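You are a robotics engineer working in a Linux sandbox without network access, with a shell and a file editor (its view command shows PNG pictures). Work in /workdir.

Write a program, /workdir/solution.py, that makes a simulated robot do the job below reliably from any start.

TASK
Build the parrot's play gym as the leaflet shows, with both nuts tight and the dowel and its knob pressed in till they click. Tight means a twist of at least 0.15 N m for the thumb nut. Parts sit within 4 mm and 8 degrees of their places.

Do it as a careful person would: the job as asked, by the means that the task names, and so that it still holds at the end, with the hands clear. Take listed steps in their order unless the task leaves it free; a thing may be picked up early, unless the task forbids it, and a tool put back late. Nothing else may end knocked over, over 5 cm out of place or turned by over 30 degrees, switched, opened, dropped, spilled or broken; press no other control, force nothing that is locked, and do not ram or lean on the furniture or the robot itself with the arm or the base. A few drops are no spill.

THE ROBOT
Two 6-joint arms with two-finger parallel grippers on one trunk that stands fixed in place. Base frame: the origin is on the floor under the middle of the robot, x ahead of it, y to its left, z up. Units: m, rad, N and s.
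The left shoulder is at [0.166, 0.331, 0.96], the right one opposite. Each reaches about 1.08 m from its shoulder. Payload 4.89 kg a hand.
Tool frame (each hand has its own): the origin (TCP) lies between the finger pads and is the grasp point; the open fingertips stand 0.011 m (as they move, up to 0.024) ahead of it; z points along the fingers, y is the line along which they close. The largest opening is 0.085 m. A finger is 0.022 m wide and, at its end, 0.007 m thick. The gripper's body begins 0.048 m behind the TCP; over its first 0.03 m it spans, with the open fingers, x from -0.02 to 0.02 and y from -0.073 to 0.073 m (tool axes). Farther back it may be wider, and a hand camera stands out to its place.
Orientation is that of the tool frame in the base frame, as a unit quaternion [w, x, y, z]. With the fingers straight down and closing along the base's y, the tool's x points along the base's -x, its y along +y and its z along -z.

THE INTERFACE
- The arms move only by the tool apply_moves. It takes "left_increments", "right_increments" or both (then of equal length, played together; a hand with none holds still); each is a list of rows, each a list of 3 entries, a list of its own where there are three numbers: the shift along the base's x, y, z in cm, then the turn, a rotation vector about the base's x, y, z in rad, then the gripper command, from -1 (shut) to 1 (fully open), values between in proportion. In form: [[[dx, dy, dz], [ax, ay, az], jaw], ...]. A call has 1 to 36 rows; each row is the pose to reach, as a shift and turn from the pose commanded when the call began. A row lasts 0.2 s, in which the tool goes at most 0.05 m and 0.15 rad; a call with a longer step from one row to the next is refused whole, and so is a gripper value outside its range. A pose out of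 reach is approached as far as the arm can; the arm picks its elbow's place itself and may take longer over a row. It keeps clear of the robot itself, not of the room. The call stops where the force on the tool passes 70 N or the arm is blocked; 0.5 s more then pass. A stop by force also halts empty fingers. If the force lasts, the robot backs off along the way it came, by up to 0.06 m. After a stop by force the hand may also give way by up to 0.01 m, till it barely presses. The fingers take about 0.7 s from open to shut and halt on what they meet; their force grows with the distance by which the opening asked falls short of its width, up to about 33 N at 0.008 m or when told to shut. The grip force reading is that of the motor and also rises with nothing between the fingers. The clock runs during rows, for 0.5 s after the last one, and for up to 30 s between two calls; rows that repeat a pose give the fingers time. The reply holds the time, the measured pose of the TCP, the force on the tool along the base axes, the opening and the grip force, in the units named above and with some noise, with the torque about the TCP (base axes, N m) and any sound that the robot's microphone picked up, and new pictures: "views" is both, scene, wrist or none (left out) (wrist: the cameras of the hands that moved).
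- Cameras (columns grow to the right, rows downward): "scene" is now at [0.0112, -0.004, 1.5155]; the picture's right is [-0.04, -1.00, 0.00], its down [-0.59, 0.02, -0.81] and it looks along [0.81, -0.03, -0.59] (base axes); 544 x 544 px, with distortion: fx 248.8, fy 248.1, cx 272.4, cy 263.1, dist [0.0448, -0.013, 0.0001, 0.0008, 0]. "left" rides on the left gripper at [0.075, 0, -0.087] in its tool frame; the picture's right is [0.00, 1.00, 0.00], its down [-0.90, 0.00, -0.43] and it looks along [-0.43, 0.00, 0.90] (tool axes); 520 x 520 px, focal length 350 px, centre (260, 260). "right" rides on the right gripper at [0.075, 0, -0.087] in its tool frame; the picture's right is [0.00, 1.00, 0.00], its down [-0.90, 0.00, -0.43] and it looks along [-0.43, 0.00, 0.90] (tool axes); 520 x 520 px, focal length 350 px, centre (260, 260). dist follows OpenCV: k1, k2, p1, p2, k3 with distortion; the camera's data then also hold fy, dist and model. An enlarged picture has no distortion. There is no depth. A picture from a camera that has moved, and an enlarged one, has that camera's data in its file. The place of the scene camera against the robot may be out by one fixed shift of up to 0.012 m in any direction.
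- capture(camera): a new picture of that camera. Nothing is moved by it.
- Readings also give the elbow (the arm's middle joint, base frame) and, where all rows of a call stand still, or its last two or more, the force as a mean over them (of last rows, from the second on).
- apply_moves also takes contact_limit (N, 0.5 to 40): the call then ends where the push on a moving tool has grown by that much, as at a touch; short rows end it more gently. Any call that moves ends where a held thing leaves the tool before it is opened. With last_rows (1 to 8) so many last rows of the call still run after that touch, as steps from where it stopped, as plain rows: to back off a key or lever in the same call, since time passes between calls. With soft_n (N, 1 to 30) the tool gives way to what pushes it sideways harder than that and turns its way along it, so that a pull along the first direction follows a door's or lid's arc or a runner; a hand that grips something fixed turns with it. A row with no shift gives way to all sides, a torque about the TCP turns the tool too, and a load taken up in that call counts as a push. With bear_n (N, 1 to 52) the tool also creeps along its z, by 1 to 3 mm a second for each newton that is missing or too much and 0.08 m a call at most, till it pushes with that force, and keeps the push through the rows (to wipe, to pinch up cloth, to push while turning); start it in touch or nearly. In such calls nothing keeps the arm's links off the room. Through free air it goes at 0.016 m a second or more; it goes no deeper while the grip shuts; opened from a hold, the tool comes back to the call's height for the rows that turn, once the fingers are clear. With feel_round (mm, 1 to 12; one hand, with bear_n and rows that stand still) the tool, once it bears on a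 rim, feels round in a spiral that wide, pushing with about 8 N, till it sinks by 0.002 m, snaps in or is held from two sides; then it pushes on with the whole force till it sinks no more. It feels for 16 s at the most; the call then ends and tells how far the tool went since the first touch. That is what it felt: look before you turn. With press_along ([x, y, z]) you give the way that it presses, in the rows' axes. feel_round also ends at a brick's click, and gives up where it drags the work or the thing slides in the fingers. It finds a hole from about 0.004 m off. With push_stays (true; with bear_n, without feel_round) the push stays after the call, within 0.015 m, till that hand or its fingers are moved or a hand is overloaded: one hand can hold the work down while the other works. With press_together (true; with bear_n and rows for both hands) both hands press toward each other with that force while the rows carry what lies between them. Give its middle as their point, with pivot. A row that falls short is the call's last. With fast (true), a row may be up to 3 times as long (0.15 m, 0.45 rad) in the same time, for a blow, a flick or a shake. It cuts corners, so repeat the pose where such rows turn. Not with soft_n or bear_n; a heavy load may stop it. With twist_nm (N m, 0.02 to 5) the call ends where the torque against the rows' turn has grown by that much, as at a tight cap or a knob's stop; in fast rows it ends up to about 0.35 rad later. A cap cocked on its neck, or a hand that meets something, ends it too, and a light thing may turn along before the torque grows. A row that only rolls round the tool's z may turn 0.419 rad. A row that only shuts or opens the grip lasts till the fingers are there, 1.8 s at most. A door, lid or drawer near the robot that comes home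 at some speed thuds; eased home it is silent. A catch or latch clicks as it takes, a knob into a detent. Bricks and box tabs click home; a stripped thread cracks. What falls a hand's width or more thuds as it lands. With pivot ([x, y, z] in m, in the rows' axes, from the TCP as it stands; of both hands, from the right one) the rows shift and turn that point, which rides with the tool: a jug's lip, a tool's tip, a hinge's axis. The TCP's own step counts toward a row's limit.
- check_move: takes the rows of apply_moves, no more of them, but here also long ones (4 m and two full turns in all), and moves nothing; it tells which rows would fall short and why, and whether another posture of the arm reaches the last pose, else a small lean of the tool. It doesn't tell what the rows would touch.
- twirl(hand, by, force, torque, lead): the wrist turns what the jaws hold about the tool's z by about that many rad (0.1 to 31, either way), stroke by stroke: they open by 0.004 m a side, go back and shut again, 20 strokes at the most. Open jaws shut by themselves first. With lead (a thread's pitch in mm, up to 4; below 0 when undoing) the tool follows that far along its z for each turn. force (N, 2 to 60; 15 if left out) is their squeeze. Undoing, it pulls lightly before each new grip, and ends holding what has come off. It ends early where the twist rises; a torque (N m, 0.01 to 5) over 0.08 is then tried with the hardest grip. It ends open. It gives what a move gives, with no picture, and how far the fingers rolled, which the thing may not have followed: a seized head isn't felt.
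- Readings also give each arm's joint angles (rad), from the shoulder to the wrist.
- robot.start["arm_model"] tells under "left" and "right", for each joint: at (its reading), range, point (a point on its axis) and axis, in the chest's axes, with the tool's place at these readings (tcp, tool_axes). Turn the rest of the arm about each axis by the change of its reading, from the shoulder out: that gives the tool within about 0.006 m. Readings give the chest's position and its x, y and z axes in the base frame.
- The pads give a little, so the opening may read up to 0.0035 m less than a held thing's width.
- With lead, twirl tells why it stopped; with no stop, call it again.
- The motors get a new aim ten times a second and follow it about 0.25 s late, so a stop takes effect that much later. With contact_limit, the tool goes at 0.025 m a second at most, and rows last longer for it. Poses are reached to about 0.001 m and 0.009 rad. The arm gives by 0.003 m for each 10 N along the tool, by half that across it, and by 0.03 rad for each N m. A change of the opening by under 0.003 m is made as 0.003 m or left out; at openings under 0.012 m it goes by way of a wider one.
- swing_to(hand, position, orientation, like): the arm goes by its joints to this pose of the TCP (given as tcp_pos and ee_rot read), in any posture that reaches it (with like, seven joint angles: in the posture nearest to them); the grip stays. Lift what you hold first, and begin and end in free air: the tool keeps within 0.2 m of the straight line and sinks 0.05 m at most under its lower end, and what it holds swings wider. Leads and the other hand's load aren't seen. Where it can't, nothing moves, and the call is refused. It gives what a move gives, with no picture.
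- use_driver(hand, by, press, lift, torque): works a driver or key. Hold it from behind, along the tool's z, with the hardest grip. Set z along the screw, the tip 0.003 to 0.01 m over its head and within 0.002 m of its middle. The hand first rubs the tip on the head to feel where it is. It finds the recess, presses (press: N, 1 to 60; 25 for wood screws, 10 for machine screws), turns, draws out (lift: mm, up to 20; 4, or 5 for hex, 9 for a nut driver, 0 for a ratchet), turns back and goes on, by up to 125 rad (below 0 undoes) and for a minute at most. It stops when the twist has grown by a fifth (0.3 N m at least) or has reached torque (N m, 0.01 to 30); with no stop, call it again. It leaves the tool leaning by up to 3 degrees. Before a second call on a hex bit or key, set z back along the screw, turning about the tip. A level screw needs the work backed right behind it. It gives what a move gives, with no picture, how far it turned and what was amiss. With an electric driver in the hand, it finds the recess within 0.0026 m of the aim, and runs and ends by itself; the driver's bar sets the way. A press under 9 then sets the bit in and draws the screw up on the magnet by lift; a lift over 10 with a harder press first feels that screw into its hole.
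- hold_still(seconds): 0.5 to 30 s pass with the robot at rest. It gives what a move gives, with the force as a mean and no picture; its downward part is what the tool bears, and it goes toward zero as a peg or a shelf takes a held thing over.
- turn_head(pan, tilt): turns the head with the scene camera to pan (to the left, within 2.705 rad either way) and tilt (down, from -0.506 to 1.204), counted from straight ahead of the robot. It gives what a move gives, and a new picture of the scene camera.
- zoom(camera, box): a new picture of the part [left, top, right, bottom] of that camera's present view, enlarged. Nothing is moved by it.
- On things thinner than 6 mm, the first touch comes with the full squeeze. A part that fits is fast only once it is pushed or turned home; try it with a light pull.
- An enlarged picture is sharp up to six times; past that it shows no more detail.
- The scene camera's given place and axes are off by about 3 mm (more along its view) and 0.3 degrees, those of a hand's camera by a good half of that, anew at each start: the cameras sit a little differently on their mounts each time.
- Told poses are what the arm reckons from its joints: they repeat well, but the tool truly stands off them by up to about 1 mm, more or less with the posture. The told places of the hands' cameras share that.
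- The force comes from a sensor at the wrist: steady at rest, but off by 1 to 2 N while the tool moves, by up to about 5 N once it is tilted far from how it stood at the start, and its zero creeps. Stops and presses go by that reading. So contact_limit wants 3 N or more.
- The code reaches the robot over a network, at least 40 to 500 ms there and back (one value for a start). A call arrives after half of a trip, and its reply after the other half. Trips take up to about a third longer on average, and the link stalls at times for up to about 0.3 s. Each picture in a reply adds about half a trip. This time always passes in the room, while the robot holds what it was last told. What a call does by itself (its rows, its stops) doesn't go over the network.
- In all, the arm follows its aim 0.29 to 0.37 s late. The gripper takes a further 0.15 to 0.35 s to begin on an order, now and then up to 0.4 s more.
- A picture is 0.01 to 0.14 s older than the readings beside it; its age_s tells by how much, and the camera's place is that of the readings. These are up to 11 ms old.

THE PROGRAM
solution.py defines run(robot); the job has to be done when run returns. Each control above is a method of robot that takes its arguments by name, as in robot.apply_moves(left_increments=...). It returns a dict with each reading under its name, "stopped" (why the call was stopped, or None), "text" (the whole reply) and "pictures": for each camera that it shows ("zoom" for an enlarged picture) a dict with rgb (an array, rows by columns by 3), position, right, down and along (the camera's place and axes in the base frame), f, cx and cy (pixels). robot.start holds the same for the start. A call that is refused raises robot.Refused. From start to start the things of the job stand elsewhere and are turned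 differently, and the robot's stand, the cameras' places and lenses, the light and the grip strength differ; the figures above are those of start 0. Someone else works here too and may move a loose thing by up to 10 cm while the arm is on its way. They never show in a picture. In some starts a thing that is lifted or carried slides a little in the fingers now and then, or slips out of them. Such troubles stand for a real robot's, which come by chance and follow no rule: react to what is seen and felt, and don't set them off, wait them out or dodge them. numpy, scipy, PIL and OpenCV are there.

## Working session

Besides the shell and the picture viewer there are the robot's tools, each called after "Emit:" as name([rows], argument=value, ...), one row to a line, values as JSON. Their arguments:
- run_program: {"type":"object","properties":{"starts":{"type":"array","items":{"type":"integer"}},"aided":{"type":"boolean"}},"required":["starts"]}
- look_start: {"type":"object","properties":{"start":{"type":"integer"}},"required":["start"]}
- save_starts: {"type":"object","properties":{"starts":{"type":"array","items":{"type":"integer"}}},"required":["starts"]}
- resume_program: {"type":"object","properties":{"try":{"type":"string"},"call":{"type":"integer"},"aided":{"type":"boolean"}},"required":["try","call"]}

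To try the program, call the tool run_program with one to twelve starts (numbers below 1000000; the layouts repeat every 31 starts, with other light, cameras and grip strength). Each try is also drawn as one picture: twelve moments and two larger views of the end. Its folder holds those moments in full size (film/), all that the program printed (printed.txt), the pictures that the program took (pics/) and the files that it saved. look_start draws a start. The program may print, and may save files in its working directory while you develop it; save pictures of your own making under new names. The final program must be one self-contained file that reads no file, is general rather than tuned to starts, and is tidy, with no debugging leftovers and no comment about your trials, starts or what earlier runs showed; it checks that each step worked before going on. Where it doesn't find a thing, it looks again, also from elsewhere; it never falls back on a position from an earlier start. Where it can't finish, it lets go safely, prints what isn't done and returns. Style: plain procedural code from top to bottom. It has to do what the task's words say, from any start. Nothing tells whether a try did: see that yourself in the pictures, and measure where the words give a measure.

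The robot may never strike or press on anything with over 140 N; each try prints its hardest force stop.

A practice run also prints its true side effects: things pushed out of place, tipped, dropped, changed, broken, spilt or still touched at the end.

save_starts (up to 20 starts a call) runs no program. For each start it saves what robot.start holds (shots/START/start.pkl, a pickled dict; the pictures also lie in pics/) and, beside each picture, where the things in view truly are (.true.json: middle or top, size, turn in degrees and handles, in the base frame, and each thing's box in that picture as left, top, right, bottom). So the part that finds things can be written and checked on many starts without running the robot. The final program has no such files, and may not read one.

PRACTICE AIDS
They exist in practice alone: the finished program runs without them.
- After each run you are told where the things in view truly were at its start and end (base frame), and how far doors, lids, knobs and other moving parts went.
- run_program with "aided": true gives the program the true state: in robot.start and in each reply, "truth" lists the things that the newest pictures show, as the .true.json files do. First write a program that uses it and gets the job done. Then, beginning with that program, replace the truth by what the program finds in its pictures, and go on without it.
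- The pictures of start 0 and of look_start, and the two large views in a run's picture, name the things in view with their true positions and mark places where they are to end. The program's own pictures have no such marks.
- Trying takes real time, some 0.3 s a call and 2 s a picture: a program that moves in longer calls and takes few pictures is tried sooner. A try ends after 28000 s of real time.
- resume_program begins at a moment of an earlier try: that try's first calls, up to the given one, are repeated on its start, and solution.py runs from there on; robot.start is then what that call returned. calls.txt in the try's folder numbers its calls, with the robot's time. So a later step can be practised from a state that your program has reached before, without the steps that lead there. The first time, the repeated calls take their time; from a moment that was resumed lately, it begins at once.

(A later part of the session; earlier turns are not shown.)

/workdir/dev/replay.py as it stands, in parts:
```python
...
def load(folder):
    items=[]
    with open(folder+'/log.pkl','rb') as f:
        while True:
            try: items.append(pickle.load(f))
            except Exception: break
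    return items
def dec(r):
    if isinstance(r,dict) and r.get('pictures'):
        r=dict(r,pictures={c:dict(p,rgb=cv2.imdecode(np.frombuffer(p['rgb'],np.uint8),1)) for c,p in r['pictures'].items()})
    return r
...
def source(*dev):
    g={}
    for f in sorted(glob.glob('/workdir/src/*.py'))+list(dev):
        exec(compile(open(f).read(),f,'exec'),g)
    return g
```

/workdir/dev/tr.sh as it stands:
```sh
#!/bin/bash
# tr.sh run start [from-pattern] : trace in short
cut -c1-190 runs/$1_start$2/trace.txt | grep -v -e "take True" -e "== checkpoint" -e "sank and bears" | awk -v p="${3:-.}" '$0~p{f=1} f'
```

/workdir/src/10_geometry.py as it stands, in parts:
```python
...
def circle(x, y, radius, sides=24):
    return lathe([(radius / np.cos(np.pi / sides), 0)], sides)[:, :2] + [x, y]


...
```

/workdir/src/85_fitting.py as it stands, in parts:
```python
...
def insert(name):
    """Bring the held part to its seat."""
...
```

```bash
cd /workdir; cat dev/replay.py | head -50; cat dev/trace.py | head -90; cat dev/rec.py
```

```text
import pickle, sys, cv2, numpy as np, glob
class Refused(Exception): pass
class End(BaseException): pass
def load(folder):
    items=[]
    with open(folder+'/log.pkl','rb') as f:
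        while True:
            try: items.append(pickle.load(f))
            except Exception: break
    return items
def dec(r):
    if isinstance(r,dict) and r.get('pictures'):
        r=dict(r,pictures={c:dict(p,rgb=cv2.imdecode(np.frombuffer(p['rgb'],np.uint8),1)) for c,p in r['pictures'].items()})
    return r
class Replay:
    offline=True; Refused=Refused
    def __init__(self,folder,first=1):
        self.items=load(folder); self.start=dec(self.items[0][2]); self.i=first
    def __getattr__(self,action):
        def f(**k):
            if self.i>=len(self.items): raise End('log ended')
            a,kk,r=self.items[self.i]
            if a!=action: raise End(f'diverged at {self.i}: {a} vs {action}')
            self.i+=1
            if isinstance(r,str): raise Refused(r)
            return dec(r)
        return f
def source(*dev):
    g={}
    for f in sorted(glob.glob('/workdir/src/*.py'))+list(dev):
        exec(compile(open(f).read(),f,'exec'),g)
    return g
import json as _js
_CFG = _js.load(open("/workdir/dev/cfg.json")) if "_CFG" not in globals() else _CFG
_LOG = None
def _say(*a):
    global _LOG
    line = "[%d %.0fs] " % (JOB["robot"].n + JOB.get("n0", 0), JOB["reading"]["time_s"]) + " ".join(str(x) for x in a)
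    if type(JOB["robot"]._r).__name__ == "Replay":
        print(line); return
    if _LOG is None: _LOG = open("trace.txt", "w")
    _LOG.write(line + "\n"); _LOG.flush()
def _d(A, B):
    """B against A: shift mm, turn deg"""
    return "d(%.1f %.1f %.1f | %.1f %.1f %.1f)" % (*((B[:3, 3] - A[:3, 3]) * 1000), *np.degrees(turn_between(A, B)))
def _desc(hand, T):
    f = T[:3, 2]
    return "t%.0f a%.0f %s s%.3f" % (np.degrees(np.arccos(min(1, -f[2]))), np.degrees(np.arctan2(f[1], f[0])), 'over' if T[2, 0] > 0.05 else 'undr', posture(hand, T)['stretch'])
def _wrap(name, after, before=None):
    if name not in globals(): return
    f = globals()[name]
    def g(*a, **k):
        s = before(*a, **k) if before else None
        try:
            r = f(*a, **k)
        except Mishap as e:
            if not getattr(e, "told", False):
                e.told = True; _say("MISHAP in", name, e)
            raise
        if after: after(r, s, *a, **k)
        return r
    globals()[name] = g
def _save(tag):
    if type(JOB["robot"]._r).__name__ == "Replay": return
    _os.makedirs("ck", exist_ok=True)
    _pk.dump((THINGS, {k: v for k, v in JOB.items() if k not in ("robot", "reading")}, JOB["robot"].n), open("ck/%d.pkl" % (JOB["robot"].n + JOB.get("n0", 0)), "wb"))
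    _say("== checkpoint", tag)
def _plan(p, s, name, *a, **k):
    _say("plan", name, None if p is None else "%s c%.1f %s -> %s %s grip %s (%.0fs)" % (p["hand"], p["cost"], _desc(p["hand"], p["take"]), _desc(p["hand"], p["leave"]), "" if p["final"] else "STAGE" + _p(p["target"]["T"]), ((inverse(p["target"]["T"]) @ p["leave"])[:3, 3] * 1000).round(), _tm.process_time() - s))
_wrap("plan_move", lambda p, s, *a, **k: JOB.get("quiet") or _plan(p, s, *a, **k), lambda *a, **k: _tm.process_time())
_wrap("fetch_early", lambda p, s, name: JOB.pop("quiet"), lambda name: JOB.update(quiet=True))
_wrap("take", None, lambda name, plan: JOB.get("quiet") and _plan(plan, _tm.process_time(), "EARLY " + name))
_wrap("plan_drag", lambda p, s, name: _say("plan DRAG", name, p and (p[0], _desc(p[0], p[1][0]), _p(THINGS[name]["T"]), _p(p[2]))))
_wrap("thread_on", lambda r, s, hand, name: _say(" threaded", r, "calls", JOB["robot"].n - s, _force(hand), "short %.1f of %.1f" % (1000 * short_of_seat(name), 1000 * THINGS[name]["entry"])), lambda *a: JOB["robot"].n)
_wrap("sight", lambda r, s, view, name: _say(" sight", name, r, _d(s, THINGS[name]["T"]), _true(name)), lambda view, name: THINGS[name]["T"])
_NM = {'base': 'play gym base', 'post': 'perch post', 'perch': 'long perch', 'side': 'ladder side', 'cup': 'feed cup', 'nut': 'thumb nut'}
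def _true(name):
    """believed less true (aided tries)"""
    t = THINGS[name]
    if not JOB.get("truth") or t["T"] is None: return ""
    c = [u for u in JOB["truth"] if u["name"] == _NM.get(t["kind"]) or (t["kind"] not in _NM and (t["colour"] in u["name"] or t["kind"] in ("dowel", "knob")) and (t["kind"] in u["name"] or t["kind"] == "hexagon"))]
    if not c: return "true?"
    m = apply(t["T"], t["shape"]["middle"])
    u = min(c, key=lambda u: np.linalg.norm(m - u["centre"]))
    return "ERR(%.1f %.1f %.1f t%s)" % (*((m - u["centre"]) * 1000), u["tilt"])
_LAST = {}
_wrap("likeliest", lambda r, s, fits: _LAST.update(fits=fits))
_wrap("likeness", lambda r, s, name, *a, **k: _LAST.setdefault("like", []).append((name, *r)))
_wrap("fit_in_hand", lambda r, s, view, name: _say(" in hand", " ".join("%.2f" % f[1] for f in _LAST["fits"]), _d(s, THINGS[name]["T"]), _true(name)), lambda view, name: view["tool"] @ THINGS[name]["in_hand"])
_wrap("fit_base", lambda r, s, *a: (not r or gap_between(s, THINGS["base"]["T"]) > 0.02) and _say(" base", r, _d(s, THINGS["base"]["T"]), _true("base")), lambda *a: THINGS["base"]["T"])
_wrap("fit_mate", lambda r, s, view, name, *a: (gap_between(s, THINGS[name]["T"]) > 0.07 or name == 'dowel' and s is not THINGS[name]['T']) and _say(" mate", name, _d(s, THINGS[name]["T"]), "lean %.2f" % lean(THINGS[name]["T"])), lambda view, name, *a: THINGS[name]["T"])
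def _force(hand): return "F%s T%s o%.1f" % (reading(hand, "wrist_force").round(1), reading(hand, "wrist_torque").round(2), reading(hand, "opening") * 1000)
_wrap("lower", lambda r, s, hand, name, *a: _say(" lower short %.1f" % (r * 1000), "dF", (reading(hand, "wrist_force") - s).round(1), "stopped" if JOB["reading"]["stopped"] else "-"), lambda hand, *a: reading(hand, "wrist_force"))
_wrap("take", lambda r, s, name, plan: _say(" take", r, _force(plan["hand"])))
def _insp(r, s, view, name):
    fits = [f[1:] for f in _LAST["like"]]
    T, sc = max(fits, key=lambda f: f[1] + 0.05 * (f is fits[0]))
    _say(" inspect", name, r, "%.2f (rival %.2f)" % (sc, max([0] + [f[1] for f in fits if abs(f[0][2, 3] - T[2, 3]) > 0.002])), _d(seat_pose(name), T), _true(name))
_wrap("inspect", _insp, lambda *a: _LAST.update(like=[]))
def _m(name, T): return "None" if T is None else "(%.0f %.0f %.0f y%.0f l%.0f)" % (*(apply(T, THINGS[name]["shape"]["middle"]) * 1000), heading(T), lean(T))
_wrap("confirm", lambda r, s, name, guesses, first: _say(" confirm", first["camera"], [_m(name, T) for T in guesses], "->", _m(name, r[0]), "%.2f" % r[1], "flat", ["%.2f" % f[1] for f in _LAST["fits"][:len(guesses)]]))
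def _stock(r, s):
    _say(" stock", " ".join("%s:%.2f/%.1f" % (n, sc, 1000 * farthest(THINGS[n]["shape"], T, s[n])) for n, T, sc in _LAST["like"][:_LAST.get("cut")] if s[n] is not None and (sc < 0.7 or farthest(THINGS[n]["shape"], T, s[n]) > 0.0025))[:150])
_wrap("take_stock", _stock, lambda: _LAST.update(like=[], cut=None) or {n: t["T"] for n, t in THINGS.items()})
_wrap("find_in", None, lambda *a: _LAST.get("cut") is None and _LAST.update(cut=len(_LAST.get("like", []))))
_wrap("plan_shift", lambda p, s, name, *a: _plan(p, s, "SHIFT " + name), lambda *a: _tm.process_time())
_wrap("learn_cameras", lambda r, s, *a: _say("cameras", r, _true("base")))
_wrap("bear_down", lambda r, s, hand, force, *a, **k: _say(" bear", force, k, _d(s, tool(hand)), _force(hand), "short %.1f" % (1000 * short_of_seat(held_by(hand))) if held_by(hand) else ""), lambda hand, *a, **k: tool(hand))
_wrap("tighten", lambda r, s, hand, name: _say(" tight", r, "after %d calls" % (JOB["robot"].n - s), _force(hand), "short %.1f" % (1000 * short_of_seat(name))), lambda *a: JOB["robot"].n)
_wrap("locate", lambda r, s, name, *a: _say(" locate", name, r, _m(name, THINGS[name]["T"]), THINGS[name]["on"], _true(name)))
_wrap("locate_board", lambda r, s, name: _say(" locate board", name, _p(THINGS[name]["T"]), _true(name)))
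_wrap("build_in", None, lambda name: _save(name))
_wrap("take_stock", None, lambda: any(t["T"] is None or t["doubt"] for t in THINGS.values()) and _save("stock"))
for _n in ("advance", "travel", "glide", "play", "insert", "lay_down", "line_up", "make_fast", "fetch", "put_aside"): _wrap(_n, None)
_call0 = call
def call(action, **k):
    r = _call0(action, **k)
    if r.get("truth"): JOB["truth"] = r["truth"]["things"] if isinstance(r["truth"], dict) else r["truth"]
    extra = [l for l in r.get("text", "").split("\n") if not l.startswith(("left_", "right_", "time_s", "chest", "head pan", "taken", "left joints", "right joints", "truth")) and "as much as was asked" not in l and l != r.get("stopped")]
    if extra and action not in ("capture", "zoom", "turn_head"): _say("  text:", " / ".join(extra)[:300])
    if r.get("stopped") and "asked" not in r["stopped"]: _say("  STOP", r["stopped"])
    return r
import pickle as _pk, time as _tm, traceback as _tb, os as _os
np.set_printoptions(precision=4, suppress=True, linewidth=170)
class _Rec:
    """Records every call so that a try can be replayed offline."""
    def __init__(self, robot):
        self._r = robot; self.start = robot.start; self.Refused = robot.Refused; self.n = 0
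        self._f = None if type(robot).__name__ == "Replay" else open("log.pkl", "wb")
        self._put(("start", {}, robot.start))
    def _put(self, item):
        if self._f:
            a, k, r = item
            if isinstance(r, dict) and r.get("pictures"):
                r = dict(r, pictures={c: dict(p, rgb=cv2.imencode(".png", p["rgb"])[1].tobytes()) for c, p in r["pictures"].items()})
            _pk.dump((a, k, r), self._f); self._f.flush()
    def __getattr__(self, action):
        def f(**k):
            try:
                r = getattr(self._r, action)(**k)
            except self.Refused as e:
                self._put((action, k, "REFUSED " + str(e))); raise
            self.n += 1
            self._put((action, k, r)); return r
        return f
def _p(T):
    return "None" if T is None else "(%.1f %.1f %.1f y%.1f l%.1f)" % (*(T[:3, 3] * 1000), heading(T), lean(T))
```

```bash
cd /workdir; cat > dev/g.py <<'EOF'
import sys,copy; sys.path.insert(0,'dev')
from replay import *
np.set_printoptions(precision=2, suppress=True, linewidth=170)
RUNS=['020_start4','020_start9','020_start15','018_start2','018_start3','018_start4','018_start6','018_start8','017_start5','017_start7']
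def cases(fn,runs=RUNS,name=None,g=None):
    g=g or source()
    for run in runs:
        recs=[r for r in pickle.load(open(f'runs/{run}/grab.pkl','rb')) if r['fn']==fn and (name is None or r['name'] and name in r['name'])]
        if not recs: continue
        it=load('runs/'+run)
        class R: start=dec(it[0][2])
        g['set_up'](R)
        g['it']=it
        for r in recs:
            setup(g,r,it)
            yield run,g,r,(view(g,it,r['n']) if it[r['n']][0] in ('capture','zoom') else None)
def setup(g,r,it):
    TH=g['THINGS']
    for n,t in r['things'].items():
        t=dict(t)
        if n!='leaflet': t['shape']=g['shapes']()[t['kind']]
        TH[n]=dict(TH.get(n,{}),**t)
    g['JOB'].update(copy.deepcopy(r['job']))
    g['JOB']['reading']=next(x for a,k,x in it[r['n']::-1] if isinstance(x,dict) and 'left_tcp_pos' in x)
def view(g,it,i):
    g['JOB']['reading']=next(r for a,k,r in it[i::-1] if isinstance(r,dict) and 'left_tcp_pos' in r)
    return g['as_view'](it[i][1]['camera'],list(dec(it[i][2])['pictures'].values())[0])
def d(g,A,B): return "(%4.1f %4.1f %4.1f|%4.1f %4.1f %4.1f)" % (*((B[:3, 3] - A[:3, 3]) * 1000), *np.degrees(g['turn_between'](A, B)))
def overlay(g,view,items,box=None,k=3,others=()):
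    im=cv2.resize(view['rgb'][...,::-1].copy(),None,fx=k,fy=k,interpolation=cv2.INTER_CUBIC)
    for (shape,T),col in zip(items,[(255,0,255),(0,255,255),(255,255,0),(0,0,255)]*5):
        for p in g['outline'](shape,T,view,others)['pixels']: cv2.circle(im,tuple(np.round((p*k+(k-1)/2)*16).astype(int)),14,col,-1,cv2.LINE_AA,4)
    if view['camera']!='scene': im=im[::-1,::-1]
    if box: x,y,w,h=box; im=im[y*k:(y+h)*k,x*k:(x+w)*k]
    return im.copy()
EOF
cat > dev/t_sight.py <<'EOF'
from g import *
for run,g,r,v in cases('sight'):
    name=r['name']; t=g['THINGS'][name]; M=g['MOVES']
    moves = M[:2] if len(g['KINDS'][t["kind"]]["turns"]) == 24 and g['lean'](t["T"]) % 179 < 5 else g['FLAT_MOVES']
    starts = g['search'](t["shape"], [t["T"]], v, moves, (0.006, 0.006, 0.003), .001, g['solids']([name]))
    fits=[g['likeness'](name,T,v,moves) for T in [t['T']]+starts]
    far=[1000*g['farthest'](t['shape'],T,t['T']) for T,s in fits]
    b=int(np.argmax([s for T,s in fits]))
    if far[b]>2 or fits[b][1]<0.7: print(run,r['n'],name,t['on'],' '.join('%.2f/%.1f'%(s,f) for (T,s),f in zip(fits,far)),d(g,t['T'],fits[b][0]))
EOF
OMP_NUM_THREADS=1 python dev/t_sight.py
```

```text
020_start4 86 perch None 0.92/0.1 0.93/3.0 0.94/6.0 0.92/0.1 ( 0.1 -6.0  0.0| 0.0  0.0 -0.0)
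020_start4 113 perch None 0.82/3.4 0.96/4.1 0.82/1.6 0.91/3.1 (-3.7 -1.1  0.0| 0.0  0.0  0.3)
020_start9 40 right post rack 1.00/3.0 1.00/2.9 1.00/3.1 1.00/2.9 ( 2.9 -0.5  0.0| 0.0  0.0 -0.4)
020_start9 80 perch None 0.45/3.1 0.97/2.8 0.97/2.8 0.92/6.0 ( 2.2  0.6  0.0| 0.0  0.0 -0.2)
020_start9 93 perch None 0.98/2.1 0.98/2.1 0.90/3.0 0.83/4.8 ( 1.4 -0.5  0.0| 0.0  0.0 -0.4)
020_start9 111 left nut None 1.00/2.2 1.00/2.2 1.00/2.2 1.00/2.2 ( 2.2  0.2  0.0| 0.0  0.0  0.0)
020_start9 424 red rung None 0.85/1.5 0.94/2.5 0.87/4.9 0.80/2.2 ( 2.3  0.5  0.0| 0.0  0.0 -0.3)
020_start9 443 yellow rung None 0.95/3.4 0.95/3.4 0.91/5.3 0.82/4.0 ( 3.0  0.5  0.0| 0.0  0.0 -0.4)
020_start9 461 green rung None 1.00/2.1 1.00/2.1 0.90/3.3 0.85/3.4 (-0.1 -0.2  0.0| 0.0  0.0  1.9)
020_start9 479 blue rung None 0.47/1.0 0.97/3.4 0.83/4.7 0.97/3.4 ( 3.0  0.5  0.0| 0.0  0.0 -0.4)
020_start9 500 dowel None 0.75/1.6 0.79/3.9 0.80/3.9 0.75/1.6 (-3.7 -1.2  0.0| 0.0  0.0  0.0)
020_start9 537 blue block None 0.99/2.4 0.99/2.4 0.99/2.4 0.99/2.4 ( 1.9  1.0  0.0| 0.0  0.0 -0.7)
020_start9 556 orange wheel None 0.00/0.3 0.00/7.4 0.00/6.5 0.00/4.7 ( 0.2  0.2  0.0| 0.0  0.0  0.0)
020_start9 641 red block None 0.92/2.1 0.92/2.1 0.92/2.2 0.92/2.1 ( 1.7 -0.1  0.0| 0.0  0.0 -1.0)
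018_start2 62 perch None 0.99/2.4 0.99/2.2 0.99/2.3 0.99/2.5 (-0.5  2.4  0.0| 0.0  0.0  0.0)
018_start2 349 green rung None 0.98/2.3 0.98/2.3 0.89/3.0 0.79/4.9 (-0.9 -0.7  0.0| 0.0  0.0  1.1)
018_start3 30 right post rack 0.10/6.2 0.16/9.4 0.16/7.1 0.12/5.4 ( 4.8  5.8  0.0| 0.0  0.0  7.1)
018_start3 34 right post rack 0.94/2.3 0.95/2.3 0.94/2.4 0.94/2.3 ( 1.7  1.3  0.0| 0.0  0.0 -0.6)
018_start3 36 right post rack 0.14/2.0 0.40/14.8 0.40/15.0 0.27/8.1 (11.3  7.5  0.0| 0.0  0.0 -4.5)
018_start3 40 right post rack 0.94/2.1 0.94/2.1 0.94/2.1 0.94/2.1 ( 1.7  1.3  0.0| 0.0  0.0  0.0)
018_start3 42 right post rack 0.15/6.2 0.10/8.5 0.10/8.5 0.10/7.4 ( 5.0 -1.8  0.0| 0.0  0.0 -3.6)
018_start3 46 right post rack 0.95/2.1 0.95/2.1 0.95/2.1 0.95/2.1 ( 1.7  1.3  0.0| 0.0  0.0  0.1)
018_start3 48 right post rack 0.12/2.4 0.45/15.6 0.43/15.6 0.32/11.1 (12.4  7.2  0.0| 0.0  0.0 -4.7)
018_start3 54 right post rack 0.32/2.8 0.40/7.1 0.46/9.5 0.42/9.2 ( 6.3  5.7  0.0| 0.0  0.0  3.7)
018_start3 58 right post rack 0.92/3.5 0.92/3.5 0.92/3.5 0.91/3.6 ( 1.8  1.3  0.0| 0.0  0.0  4.8)
018_start3 60 right post rack 0.10/2.7 0.13/13.5 0.12/13.6 0.10/6.4 (10.9  4.2  0.0| 0.0  0.0 -7.0)
018_start3 64 right post rack 0.94/2.2 0.93/2.1 0.94/2.2 0.94/2.2 ( 1.7  1.3  0.0| 0.0  0.0 -0.1)
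018_start3 66 right post rack 0.12/3.5 0.13/6.6 0.13/5.9 0.14/6.0 ( 3.1  4.5  0.0| 0.0  0.0 -2.0)
018_start3 70 right post rack 0.94/2.2 0.94/2.2 0.94/2.2 0.94/2.2 ( 1.8  1.3  0.0| 0.0  0.0 -0.1)
018_start3 72 right post rack 0.11/2.9 0.10/7.3 0.10/6.2 0.10/6.9 ( 1.4 -1.8  0.0| 0.0  0.0  2.0)
018_start3 76 right post rack 0.92/2.2 0.92/2.2 0.92/2.2 0.92/2.2 ( 1.7  1.3  0.0| 0.0  0.0  0.2)
018_start3 78 right post rack 0.13/5.9 0.10/9.0 0.12/7.3 0.10/8.5 ( 4.9 -1.8  0.0| 0.0  0.0 -2.9)
018_start3 82 right post rack 0.94/2.1 0.94/2.1 0.94/2.1 0.94/2.1 ( 1.6  1.3  0.0| 0.0  0.0 -0.1)
018_start3 84 right post rack 0.14/2.6 0.12/6.3 0.12/6.1 0.12/6.0 ( 2.2 -1.2  0.0| 0.0  0.0  0.5)
018_start3 88 right post rack 0.95/2.3 0.94/2.2 0.95/2.3 0.95/2.3 ( 1.8  1.4  0.0| 0.0  0.0 -0.0)
018_start4 75 perch None 0.28/3.8 0.41/8.5 0.43/11.7 0.38/9.2 ( 7.3 -5.0  0.0| 0.0 -0.0 -1.3)
018_start6 340 green rung None 0.32/1.1 0.98/10.4 0.92/10.7 0.34/10.0 (-3.6 -3.5  0.0| 0.0  0.0  5.4)
018_start8 48 right post None 0.11/1.1 0.13/8.0 0.15/2.9 0.17/2.7 ( 1.7 -1.7  0.0| 0.0  0.0  1.0)
018_start8 50 right post None 0.25/1.4 0.76/14.9 0.78/15.3 0.75/15.0 (14.0  4.6  0.0| 0.0  0.0 -2.2)
018_start8 57 right post None 0.23/2.0 0.68/5.2 0.68/3.2 0.68/6.2 ( 2.4 -1.0  0.0| 0.0  0.0  2.2)
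018_start8 64 right post None 0.17/4.0 0.73/5.3 0.73/5.5 0.73/5.2 (-0.5 -5.2  0.0| 0.0  0.0  0.6)
017_start5 157 right nut None 0.00/0.6 0.00/7.8 0.00/6.5 0.00/5.0 ( 0.4 -0.5  0.0| 0.0  0.0  0.0)
017_start5 349 blue block None 1.00/2.3 1.00/2.3 0.99/2.3 1.00/2.3 (-0.8  1.5  0.0| 0.0  0.0  1.5)
017_start5 408 yellow wheel None 0.99/2.9 0.99/2.9 0.99/2.9 0.99/2.9 (-1.6  2.4  0.0| 0.0  0.0  0.0)
017_start5 423 red block None 0.60/1.8 0.97/2.7 0.97/2.7 0.98/2.7 (-1.9  1.3  0.0| 0.0  0.0 -1.3)
017_start7 357 blue rung None 0.00/1.1 0.00/9.8 0.00/9.4 0.00/9.8 ( 0.1  1.1  0.0| 0.0  0.0 -0.0)
017_start7 504 front cup None 0.61/2.3 0.87/3.0 0.83/3.0 0.88/3.0 (-2.8  1.1  0.0| 0.0  0.0  0.0)
```

```bash
cd /workdir; cat > dev/t1.py <<'EOF'
from g import *
ims=[]
for run,g,r,v in cases('sight',name='dowel'):
    name=r['name']; t=g['THINGS'][name]; M=g['MOVES']
    moves = M[:2]
    starts = g['search'](t["shape"], [t["T"]], v, moves, (0.006, 0.006, 0.003), .001, g['solids']([name]))
    fits=[g['likeness'](name,T,v,moves) for T in [t['T']]+starts]
    print(run,r['n'],t['on'],[('%.2f'%s,d(g,t['T'],T)) for T,s in fits[:3]])
    p=g['project'](v,g['apply'](t['T'],[0,0,0.03]))[0]
    x,y=(519-p).astype(int)
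    im=overlay(g,v,[(t['shape'],fits[0][0]),(t['shape'],fits[1][0])],(max(0,x-70),max(0,min(y-110,300)),140,220),3)
    ims.append(im)
cv2.imwrite('dev/a.png',np.hstack(ims[:4]))
EOF
OMP_NUM_THREADS=1 python dev/t1.py
```

```text
020_start4 433 rack [('0.95', '( 0.7 -0.3  0.0| 0.0  0.0  0.0)'), ('0.95', '( 0.7 -0.3  0.0| 0.0  0.0  0.0)'), ('0.95', '( 0.7 -0.3  0.0| 0.0  0.0  0.0)')]
020_start9 500 None [('0.75', '( 1.1 -1.2  0.0| 0.0  0.0  0.0)'), ('0.79', '(-3.7 -1.2  0.0| 0.0  0.0  0.0)'), ('0.80', '(-3.7 -1.2  0.0| 0.0  0.0  0.0)')]
018_start2 377 rack [('0.90', '( 0.2  0.4  0.0| 0.0  0.0  0.0)'), ('0.90', '( 0.2  0.4  0.0| 0.0  0.0  0.0)'), ('0.82', '( 5.3 -0.3  0.0| 0.0  0.0  0.0)')]
018_start6 368 rack [('0.90', '(-0.5  0.1  0.0| 0.0  0.0  0.0)'), ('0.91', '(-0.5  0.1  0.0| 0.0  0.0  0.0)'), ('0.73', '(-3.2 -0.2  0.0| 0.0  0.0  0.0)')]
017_start5 321 rack [('0.85', '(-0.3  0.2  0.0| 0.0  0.0  0.0)'), ('0.85', '(-0.3  0.2  0.0| 0.0  0.0  0.0)'), ('0.85', '(-0.3  0.2  0.0| 0.0  0.0  0.0)')]
017_start7 373 rack [('0.95', '(-0.8  0.0  0.0| 0.0  0.0  0.0)'), ('0.95', '(-0.8  0.0  0.0| 0.0  0.0  0.0)'), ('0.95', '(-0.8  0.0  0.0| 0.0  0.0  0.0)')]
```

View /workdir/dev/a.png

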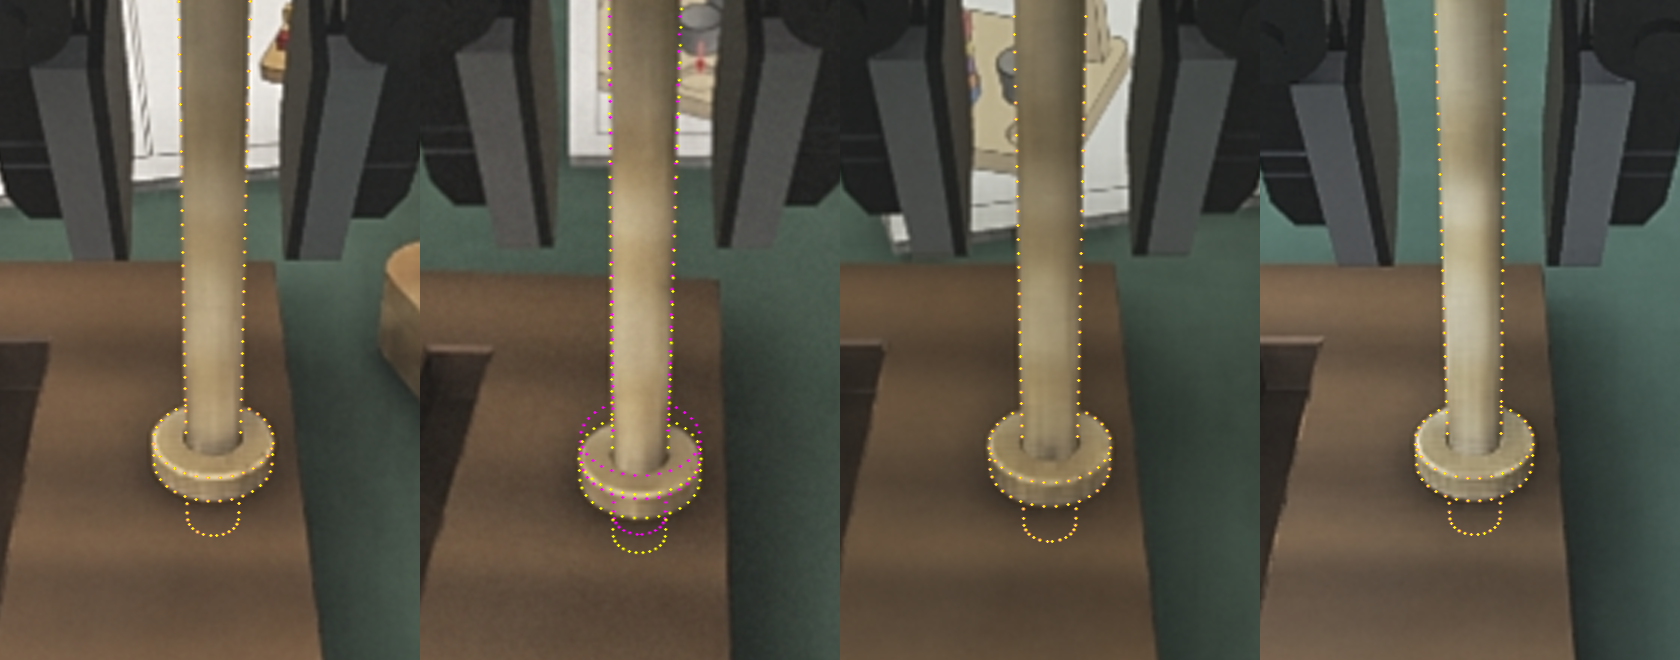

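```bash
cd /workdir; dev/tr.sh 020 9 "plan dowel" | head -70
```

```text
[498 1129s] plan dowel left c2.4 t30 a1 undr s0.610 -> t30 a1 undr s0.671  grip [-10.   0.  39.] (2s)
[500 1136s]  sight dowel True d(-3.7 -1.2 0.0 | 0.0 0.0 0.0) true?
[506 1149s]  in hand 0.54 0.40 0.30 d(0.0 0.4 -0.0 | 0.0 -0.0 0.0) true?
[508 1152s]  in hand 0.58 0.52 0.14 d(-0.0 0.0 -0.0 | 0.0 -0.0 0.0) true?
[508 1152s]  base True d(1.5 -0.3 0.0 | 0.0 0.0 0.0) ERR(1.7 0.4 0.3 t0)
[510 1155s]  in hand 0.63 0.53 0.19 d(0.0 -0.0 -0.0 | -0.0 -0.0 0.0) true?
[510 1155s]  base True d(-1.4 0.3 0.0 | 0.0 0.0 -0.0) ERR(0.3 0.6 0.3 t0)
[511 1158s]  lower short 17.7 dF [ 0.4 -0.8  0.4] stopped
[512 1160s]  bear 10 {} d(-0.4 -0.1 -0.1 | 0.1 -0.5 0.0) F[-1.7  1.1 10.5] T[ 0.05 -0.2   0.04] o9.9 short 17.7
[513 1165s]   text: the left tool went since the first touch: [-0.0024, -0.0004, -0.0104]
[513 1165s]  bear 12 {'feel_round': 4} d(-2.2 -0.2 -10.3 | -1.0 0.7 -0.4) F[ 0.4  0.4 -0.1] T[-0.01 -0.13  0.02] o9.9 short 7.2
[514 1167s]  bear 16 {} d(-0.4 -0.1 -1.0 | 0.1 -0.6 0.0) F[-3.3  2.5 15.6] T[ 0.03 -0.08  0.01] o9.9 short 6.3
[515 1169s]  bear 6 {} d(0.3 0.0 0.0 | -0.1 0.3 -0.0) F[-0.6  1.   6.3] T[ 0.05 -0.02  0.04] o9.9 short 6.3
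[523 1192s]   text: heard: snap
[523 1192s]  bear 25 {} d(0.4 0.1 -4.5 | 0.4 -1.1 -0.1) F[-0.7 -0.5 23.9] T[ 0.06 -0.19  0.07] o0.0 
[524 1194s]  bear 6 {} d(-0.4 0.0 0.4 | -0.4 0.8 0.1) F[-0.3 -0.6  6.1] T[ 0.09 -0.08  0.09] o0.0 
[528 1198s]  inspect dowel True 0.81 (rival 0.65) d(-0.6 -0.4 0.9 | -0.5 0.7 -0.0) true?
[534 1212s]  base True d(-0.6 -0.3 0.0 | 0.0 0.0 0.2) ERR(0.0 0.2 0.3 t0)
[534 1212s]  inspect dowel True 0.55 (rival 0.59) d(0.2 0.1 -0.1 | -0.3 -0.2 0.0) true?
[534 1212s]  stock dowel:0.55/0.8 dowel:0.45/2.9 dowel:0.50/5.9 dowel:0.43/8.8 dowel:0.59/12.1 dowel:0.55/14.9 dowel:0.47/17.7
[534 1212s] plan blue block right c2.9 t30 a74 undr s0.568 -> t30 a91 undr s0.766  grip [-0. -3. 29.] (1s)
[537 1225s]  sight blue block True d(1.9 1.0 0.0 | 0.0 0.0 -0.7) ERR(-0.4 1.2 -0.2 t0)
[543 1237s]  in hand 0.92 0.87 d(0.2 -0.6 -0.1 | -0.0 0.0 0.0) ERR(-0.2 1.4 -0.5 t0)
[543 1237s]  base True d(-0.2 0.8 0.0 | 0.0 0.0 0.0) ERR(-0.1 1.0 0.3 t0)
[543 1237s]  mate dowel d(0.3 0.0 0.0 | -0.0 1.2 0.0) lean 1.20
[545 1240s]  in hand 0.91 0.87 d(0.0 0.0 -0.0 | -0.0 -0.0 0.0) ERR(0.3 1.2 -0.4 t0)
[545 1240s]  mate dowel d(-0.1 -0.0 0.0 | -0.0 0.1 0.0) lean 1.29
[546 1244s]  threaded True calls 1 F[-1.1 -0.3 -0.8] T[ 0.08 -0.09 -0.09] o32.0 short 100.7 of 112.5
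[547 1252s]  lower short -0.1 dF [ 0.  -0.2  0.7] stopped
[550 1256s]  inspect blue block True 0.96 (rival 0.40) d(0.0 0.5 0.0 | -0.5 0.2 -0.0) ERR(-0.1 -0.1 0.3 t1)
[554 1262s]  stock dowel:0.48/3.4
[554 1262s] plan orange wheel right c3.5 t30 a-4 undr s0.549 -> t30 a16 undr s0.711  grip [-4. -1. 29.] (4s)
[556 1270s]  sight orange wheel False d(0.0 0.0 0.0 | 0.0 0.0 0.0) ERR(-50.3 57.0 -0.2 t0)
[556 1270s] MISHAP in take the orange wheel is not where it was
[562 1281s]  confirm scene ['(855 -294 748 y1 l0)', '(844 -290 759 y158 l90)'] -> (854 -293 748 y-1 l2) 0.91 flat ['0.73', '0.30']
[562 1281s]  locate orange wheel True (854 -293 748 y-1 l2) None ERR(-0.7 0.5 0.3 t0)
[562 1281s]  stock 
[562 1281s] plan orange wheel right c3.6 t31 a-2 undr s0.580 -> t30 a16 undr s0.711  grip [-4. -1. 29.] (3s)
[564 1289s]  sight orange wheel True d(-0.4 -0.1 0.0 | 0.0 0.0 0.0) ERR(-1.1 0.4 0.3 t0)
[570 1300s]  in hand 0.86 0.86 d(-0.1 0.2 -0.0 | -0.0 0.0 -0.0) ERR(-0.6 -0.1 0.7 t1)
[570 1300s]  mate dowel d(-0.1 0.2 0.0 | -0.3 -0.1 -0.0) lean 1.25
[572 1303s]  in hand 0.89 0.85 d(-0.0 0.1 -0.0 | -0.0 0.0 -0.0) ERR(-0.5 1.0 -0.0 t1)
[572 1303s]  mate dowel d(0.0 -0.2 0.0 | -0.0 -0.0 0.0) lean 1.25
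[574 1309s]  bear 8 {} d(0.9 -0.2 -0.1 | 0.2 -0.3 0.0) F[-1.1 -0.7  7.6] T[0.02 0.02 0.12] o38.1 short 91.0
[579 1318s]  bear 8 {} d(0.1 0.0 -0.2 | 0.1 -0.2 -0.1) F[-0.4  0.1  7.9] T[-0.04 -0.08  0.07] o38.1 short 93.8
[584 1326s]  bear 8 {} d(0.1 0.1 0.0 | 0.0 -0.3 0.1) F[-0.3 -0.5  8.4] T[-0.02 -0.02  0.11] o38.1 short 93.9
[589 1334s]  bear 8 {} d(0.2 0.0 0.0 | 0.1 -0.5 -0.1) F[-0.1 -0.3  7.9] T[-0.03 -0.08  0.1 ] o38.1 short 93.8
[593 1342s]  threaded True calls 21 F[ 0.9 -0.7 -1.1] T[0.   0.01 0.11] o38.1 short 84.0 of 94.5
[594 1349s]  lower short 0.1 dF [-0.2  0.3  0.8] stopped
[597 1352s]  inspect orange wheel True 0.94 (rival 0.45) d(0.2 -0.0 0.3 | 0.1 0.5 0.0) ERR(-0.7 0.2 0.3 t2)
[601 1358s]  stock 
[601 1358s] plan purple hexagon right c2.9 t20 a-13 undr s0.518 -> t20 a31 undr s0.739  grip [-6. -3. 34.] (1s)
[603 1364s]  sight purple hexagon True d(0.5 0.2 0.0 | 0.0 0.0 -0.5) ERR(-0.3 0.1 -0.2 t0)
[609 1376s]  in hand 0.86 0.86 d(-0.0 0.4 -0.1 | -0.0 0.0 -0.0) ERR(-0.2 0.5 -0.4 t0)
[609 1376s]  mate dowel d(0.1 -0.2 0.0 | 0.4 0.2 0.0) lean 1.44
[611 1379s]  in hand 0.90 0.87 d(0.0 0.1 -0.0 | -0.0 0.0 0.0) ERR(0.0 0.8 0.3 t0)
[611 1379s]  mate dowel d(-0.0 0.1 0.0 | 0.0 0.0 -0.0) lean 1.45
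[612 1383s]  threaded True calls 1 F[ 0.1 -0.2 -0.8] T[0.04 0.   0.06] o34.3 short 66.6 of 78.5
[613 1389s]  lower short 0.3 dF [-0.3 -0.1  1.2] stopped
[616 1393s]  inspect purple hexagon True 0.84 (rival 0.39) d(-0.4 0.3 -0.5 | 0.0 0.1 0.1) ERR(0.8 -0.1 0.3 t2)
[620 1399s]  stock dowel:0.70/3.6
[620 1399s] plan yellow wheel right c3.0 t20 a8 undr s0.770 -> t20 a1 undr s0.759  grip [-0.  0. 30.] (2s)
[622 1407s]  sight yellow wheel True d(-1.0 -0.0 0.0 | 0.0 0.0 0.0) ERR(0.3 0.3 -0.2 t0)
[628 1420s]  in hand 0.91 0.85 d(-0.3 0.0 0.0 | -0.0 -0.0 0.0) ERR(-0.9 0.9 0.2 t0)
[628 1420s]  base True d(-0.8 0.1 0.0 | 0.0 0.0 -0.0) ERR(0.1 0.7 0.3 t0)
[628 1420s]  mate dowel d(0.0 -0.0 0.0 | -0.0 -0.0 -0.0) lean 1.45
[630 1423s]  in hand 0.90 0.85 d(0.0 0.0 0.0 | -0.0 -0.0 0.0) ERR(-0.9 0.8 -0.0 t0)
[630 1423s]  mate dowel d(-0.0 0.0 0.0 | -0.1 -0.0 -0.0) lean 1.45
[631 1427s]  threaded True calls 1 F[ 0.3 -0.2 -0.8] T[0.02 0.04 0.1 ] o35.4 short 49.0 of 60.5
[632 1432s]  lower short 0.1 dF [0.4 0.1 1.3] stopped
```

```bash
cd /workdir; grep -n "dowel" runs/020_start9/trace.txt | head -12 | cut -c1-220; dev/tr.sh 020 9 | sed -n 1,50p
```

```text
82:[422 981s]  locate dowel True (897 352 817 y-44 l0) None true?
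83:[422 981s]  stock right ladder side:0.91/3.1 dowel:0.88/5.3
122:[498 1129s] == checkpoint dowel
123:[498 1129s] plan dowel left c2.4 t30 a1 undr s0.610 -> t30 a1 undr s0.671  grip [-10.   0.  39.] (2s)
124:[500 1136s]  sight dowel True d(-3.7 -1.2 0.0 | 0.0 0.0 0.0) true?
141:[528 1198s]  inspect dowel True 0.81 (rival 0.65) d(-0.6 -0.4 0.9 | -0.5 0.7 -0.0) true?
143:[534 1212s]  inspect dowel True 0.55 (rival 0.59) d(0.2 0.1 -0.1 | -0.3 -0.2 0.0) true?
144:[534 1212s]  stock dowel:0.55/0.8 dowel:0.45/2.9 dowel:0.50/5.9 dowel:0.43/8.8 dowel:0.59/12.1 dowel:0.55/14.9 dowel:0.47/17.7
151:[543 1237s]  mate dowel d(0.3 0.0 0.0 | -0.0 1.2 0.0) lean 1.20
153:[545 1240s]  mate dowel d(-0.1 -0.0 0.0 | -0.0 0.1 0.0) lean 1.29
157:[554 1262s]  stock dowel:0.48/3.4
170:[570 1300s]  mate dowel d(-0.1 0.2 0.0 | -0.3 -0.1 -0.0) lean 1.25
[25 65s] cameras True ERR(-0.3 0.7 0.3 t0)
[32 85s]  confirm scene ['(902 -229 758 y2 l0)'] -> (901 -229 758 y5 l0) 0.91 flat ['0.91']
[32 85s]  locate back cup True (901 -229 758 y5 l0) None ERR(-173.2 -55.6 -0.2 t0)
[34 89s]  confirm scene ['(1084 -174 758 y0 l0)'] -> (1074 -172 759 y0 l2) 0.75 flat ['0.61']
[34 89s]  locate front cup True (1074 -172 759 y0 l2) None ERR(-0.2 0.7 1.0 t0)
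[38 112s]  stock 
[38 112s] plan right post left c2.8 t40 a-2 undr s0.549 -> t40 a1 undr s0.791  grip [-16.   0.  69.] (1s)
[40 118s]  sight right post True d(2.9 -0.5 0.0 | 0.0 0.0 -0.4) ERR(1.1 0.8 -0.2 t0)
[46 132s]  in hand 0.87 0.84 d(0.3 0.7 0.0 | 0.0 -0.0 -0.0) ERR(0.6 0.3 -0.9 t0)
[48 134s]  in hand 0.85 0.81 d(-0.3 0.0 -0.0 | -0.0 0.0 -0.0) ERR(0.5 0.5 -0.5 t0)
[49 138s]  lower short 13.9 dF [0.1 0.6 0.4] stopped
[50 140s]  bear 10 {} d(-0.2 0.0 -14.5 | -0.2 0.3 0.1) F[-1.3  2.   7.7] T[-0.03 -0.06 -0.05] o22.1 short -0.7
[56 147s]  base True d(-0.0 -0.3 0.0 | 0.0 0.0 -0.4) ERR(0.2 0.7 0.3 t0)
[56 147s]  inspect right post True 0.96 (rival 0.89) d(0.7 0.2 0.0 | 0.2 -0.3 -0.1) ERR(-0.0 0.6 0.8 t0)
[60 153s]  stock 
[60 153s] plan left post left c1.3 t20 a-2 undr s0.712 -> t20 a1 undr s0.757  grip [ -2.   0. 145.] (0s)
[62 158s]  sight left post True d(-0.5 -0.2 0.0 | 0.0 0.0 -0.7) ERR(0.5 0.7 -0.2 t0)
[68 172s]  in hand 0.91 0.78 d(0.1 0.8 -0.0 | 0.0 0.0 -0.0) ERR(0.3 1.0 -0.6 t1)
[70 175s]  in hand 0.91 0.86 d(0.0 0.1 -0.0 | 0.0 0.0 0.0) ERR(0.5 0.2 -0.5 t1)
[71 180s]  lower short -0.8 dF [ 1.8  0.8 -0.6] stopped
[74 184s]  inspect left post True 0.91 (rival 0.82) d(0.4 0.1 -0.1 | 0.1 -0.1 0.3) ERR(-0.3 0.9 0.8 t0)
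[78 189s]  stock 
[78 189s] plan perch left c4.2 t0 a0 undr s0.617 -> t0 a0 undr s0.732 STAGE(832.6 92.8 764.8 y90.8 l0.0) grip [ 0.  0. 30.] (1s)
[80 196s]  sight perch True d(2.2 0.6 0.0 | 0.0 0.0 -0.2) ERR(-0.0 1.1 -0.2 t0)
[86 209s]  in hand 0.95 0.85 d(-0.0 1.2 0.0 | 0.0 0.0 -0.0) ERR(-2.1 0.8 -0.2 t0)
[88 212s]  in hand 0.95 0.90 d(-0.0 -0.0 0.0 | -0.0 0.0 -0.0) ERR(-2.1 0.8 -0.0 t0)
[89 215s]  lower short 0.2 dF [ 1.2 -0.7  0.2] stopped
[91 218s] plan perch left c2.5 t24 a66 undr s0.681 -> t24 a-24 undr s0.763  grip [-3. 61. 16.] (0s)
[93 220s]  sight perch True d(1.4 -0.5 0.0 | 0.0 0.0 -0.4) ERR(-0.0 0.3 -0.2 t0)
[99 233s]  in hand 0.91 0.86 d(0.5 -0.0 0.2 | -0.0 -0.0 0.0) ERR(-0.5 0.9 -0.2 t0)
[101 236s]  in hand 0.92 0.88 d(0.1 -0.1 0.0 | -0.0 -0.0 0.0) ERR(-0.3 0.7 0.3 t0)
[102 241s]  lower short 0.5 dF [0.7 0.5 1.9] stopped
[105 245s]  inspect perch True 0.96 (rival 0.36) d(-0.4 0.5 0.4 | -0.0 0.1 0.1) ERR(-0.2 -0.0 -0.2 t0)
[109 250s]  stock 
[109 250s] plan left nut left c3.8 t20 a-16 undr s0.443 -> t20 a16 undr s0.775  grip [-5. -1. 30.] (0s)
[111 255s]  sight left nut True d(2.2 0.2 0.0 | 0.0 0.0 0.0) true?
[117 267s]  in hand 0.33 0.23 0.26 d(-0.0 0.1 0.0 | 0.0 -0.0 0.0) true?
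[119 269s]  in hand 0.33 0.22 0.31 d(0.2 0.2 0.0 | -0.0 -0.0 0.0) true?
[120 273s]  lower short 5.8 dF [0.  1.3 1.2] stopped
[215 524s]   twist drop 0.28
[215 524s]  tight True after 95 calls F[ 0.4 -0.9 -0.8] T[ 0.15 -0.02  0.06] o34.7 short 0.0
[218 527s]  inspect left nut True 0.91 (rival 0.52) d(0.0 0.2 0.3 | -0.1 0.1 0.0) true?
[222 532s]  stock 
[222 532s] plan right nut right c5.4 t30 a13 undr s0.554 -> t30 a46 undr s0.785  grip [-6. -6. 29.] (0s)
[224 538s]  sight right nut True d(0.9 0.4 0.0 | 0.0 0.0 0.0) true?
[230 549s]  in hand 0.87 0.81 d(-0.2 0.2 -0.0 | -0.0 0.0 -0.0) true?
[232 552s]  in hand 0.74 0.36 0.60 d(-0.1 0.1 -0.0 | -0.0 0.0 -0.0) true?
[233 556s]  lower short 5.8 dF [-0.3  0.5  1.2] stopped
[376 889s]   twist drop 0.26
[376 889s]  tight True after 143 calls F[-0.1  0.  -1.4] T[ 0.07 -0.09  0.07] o35.4 short 0.0
```

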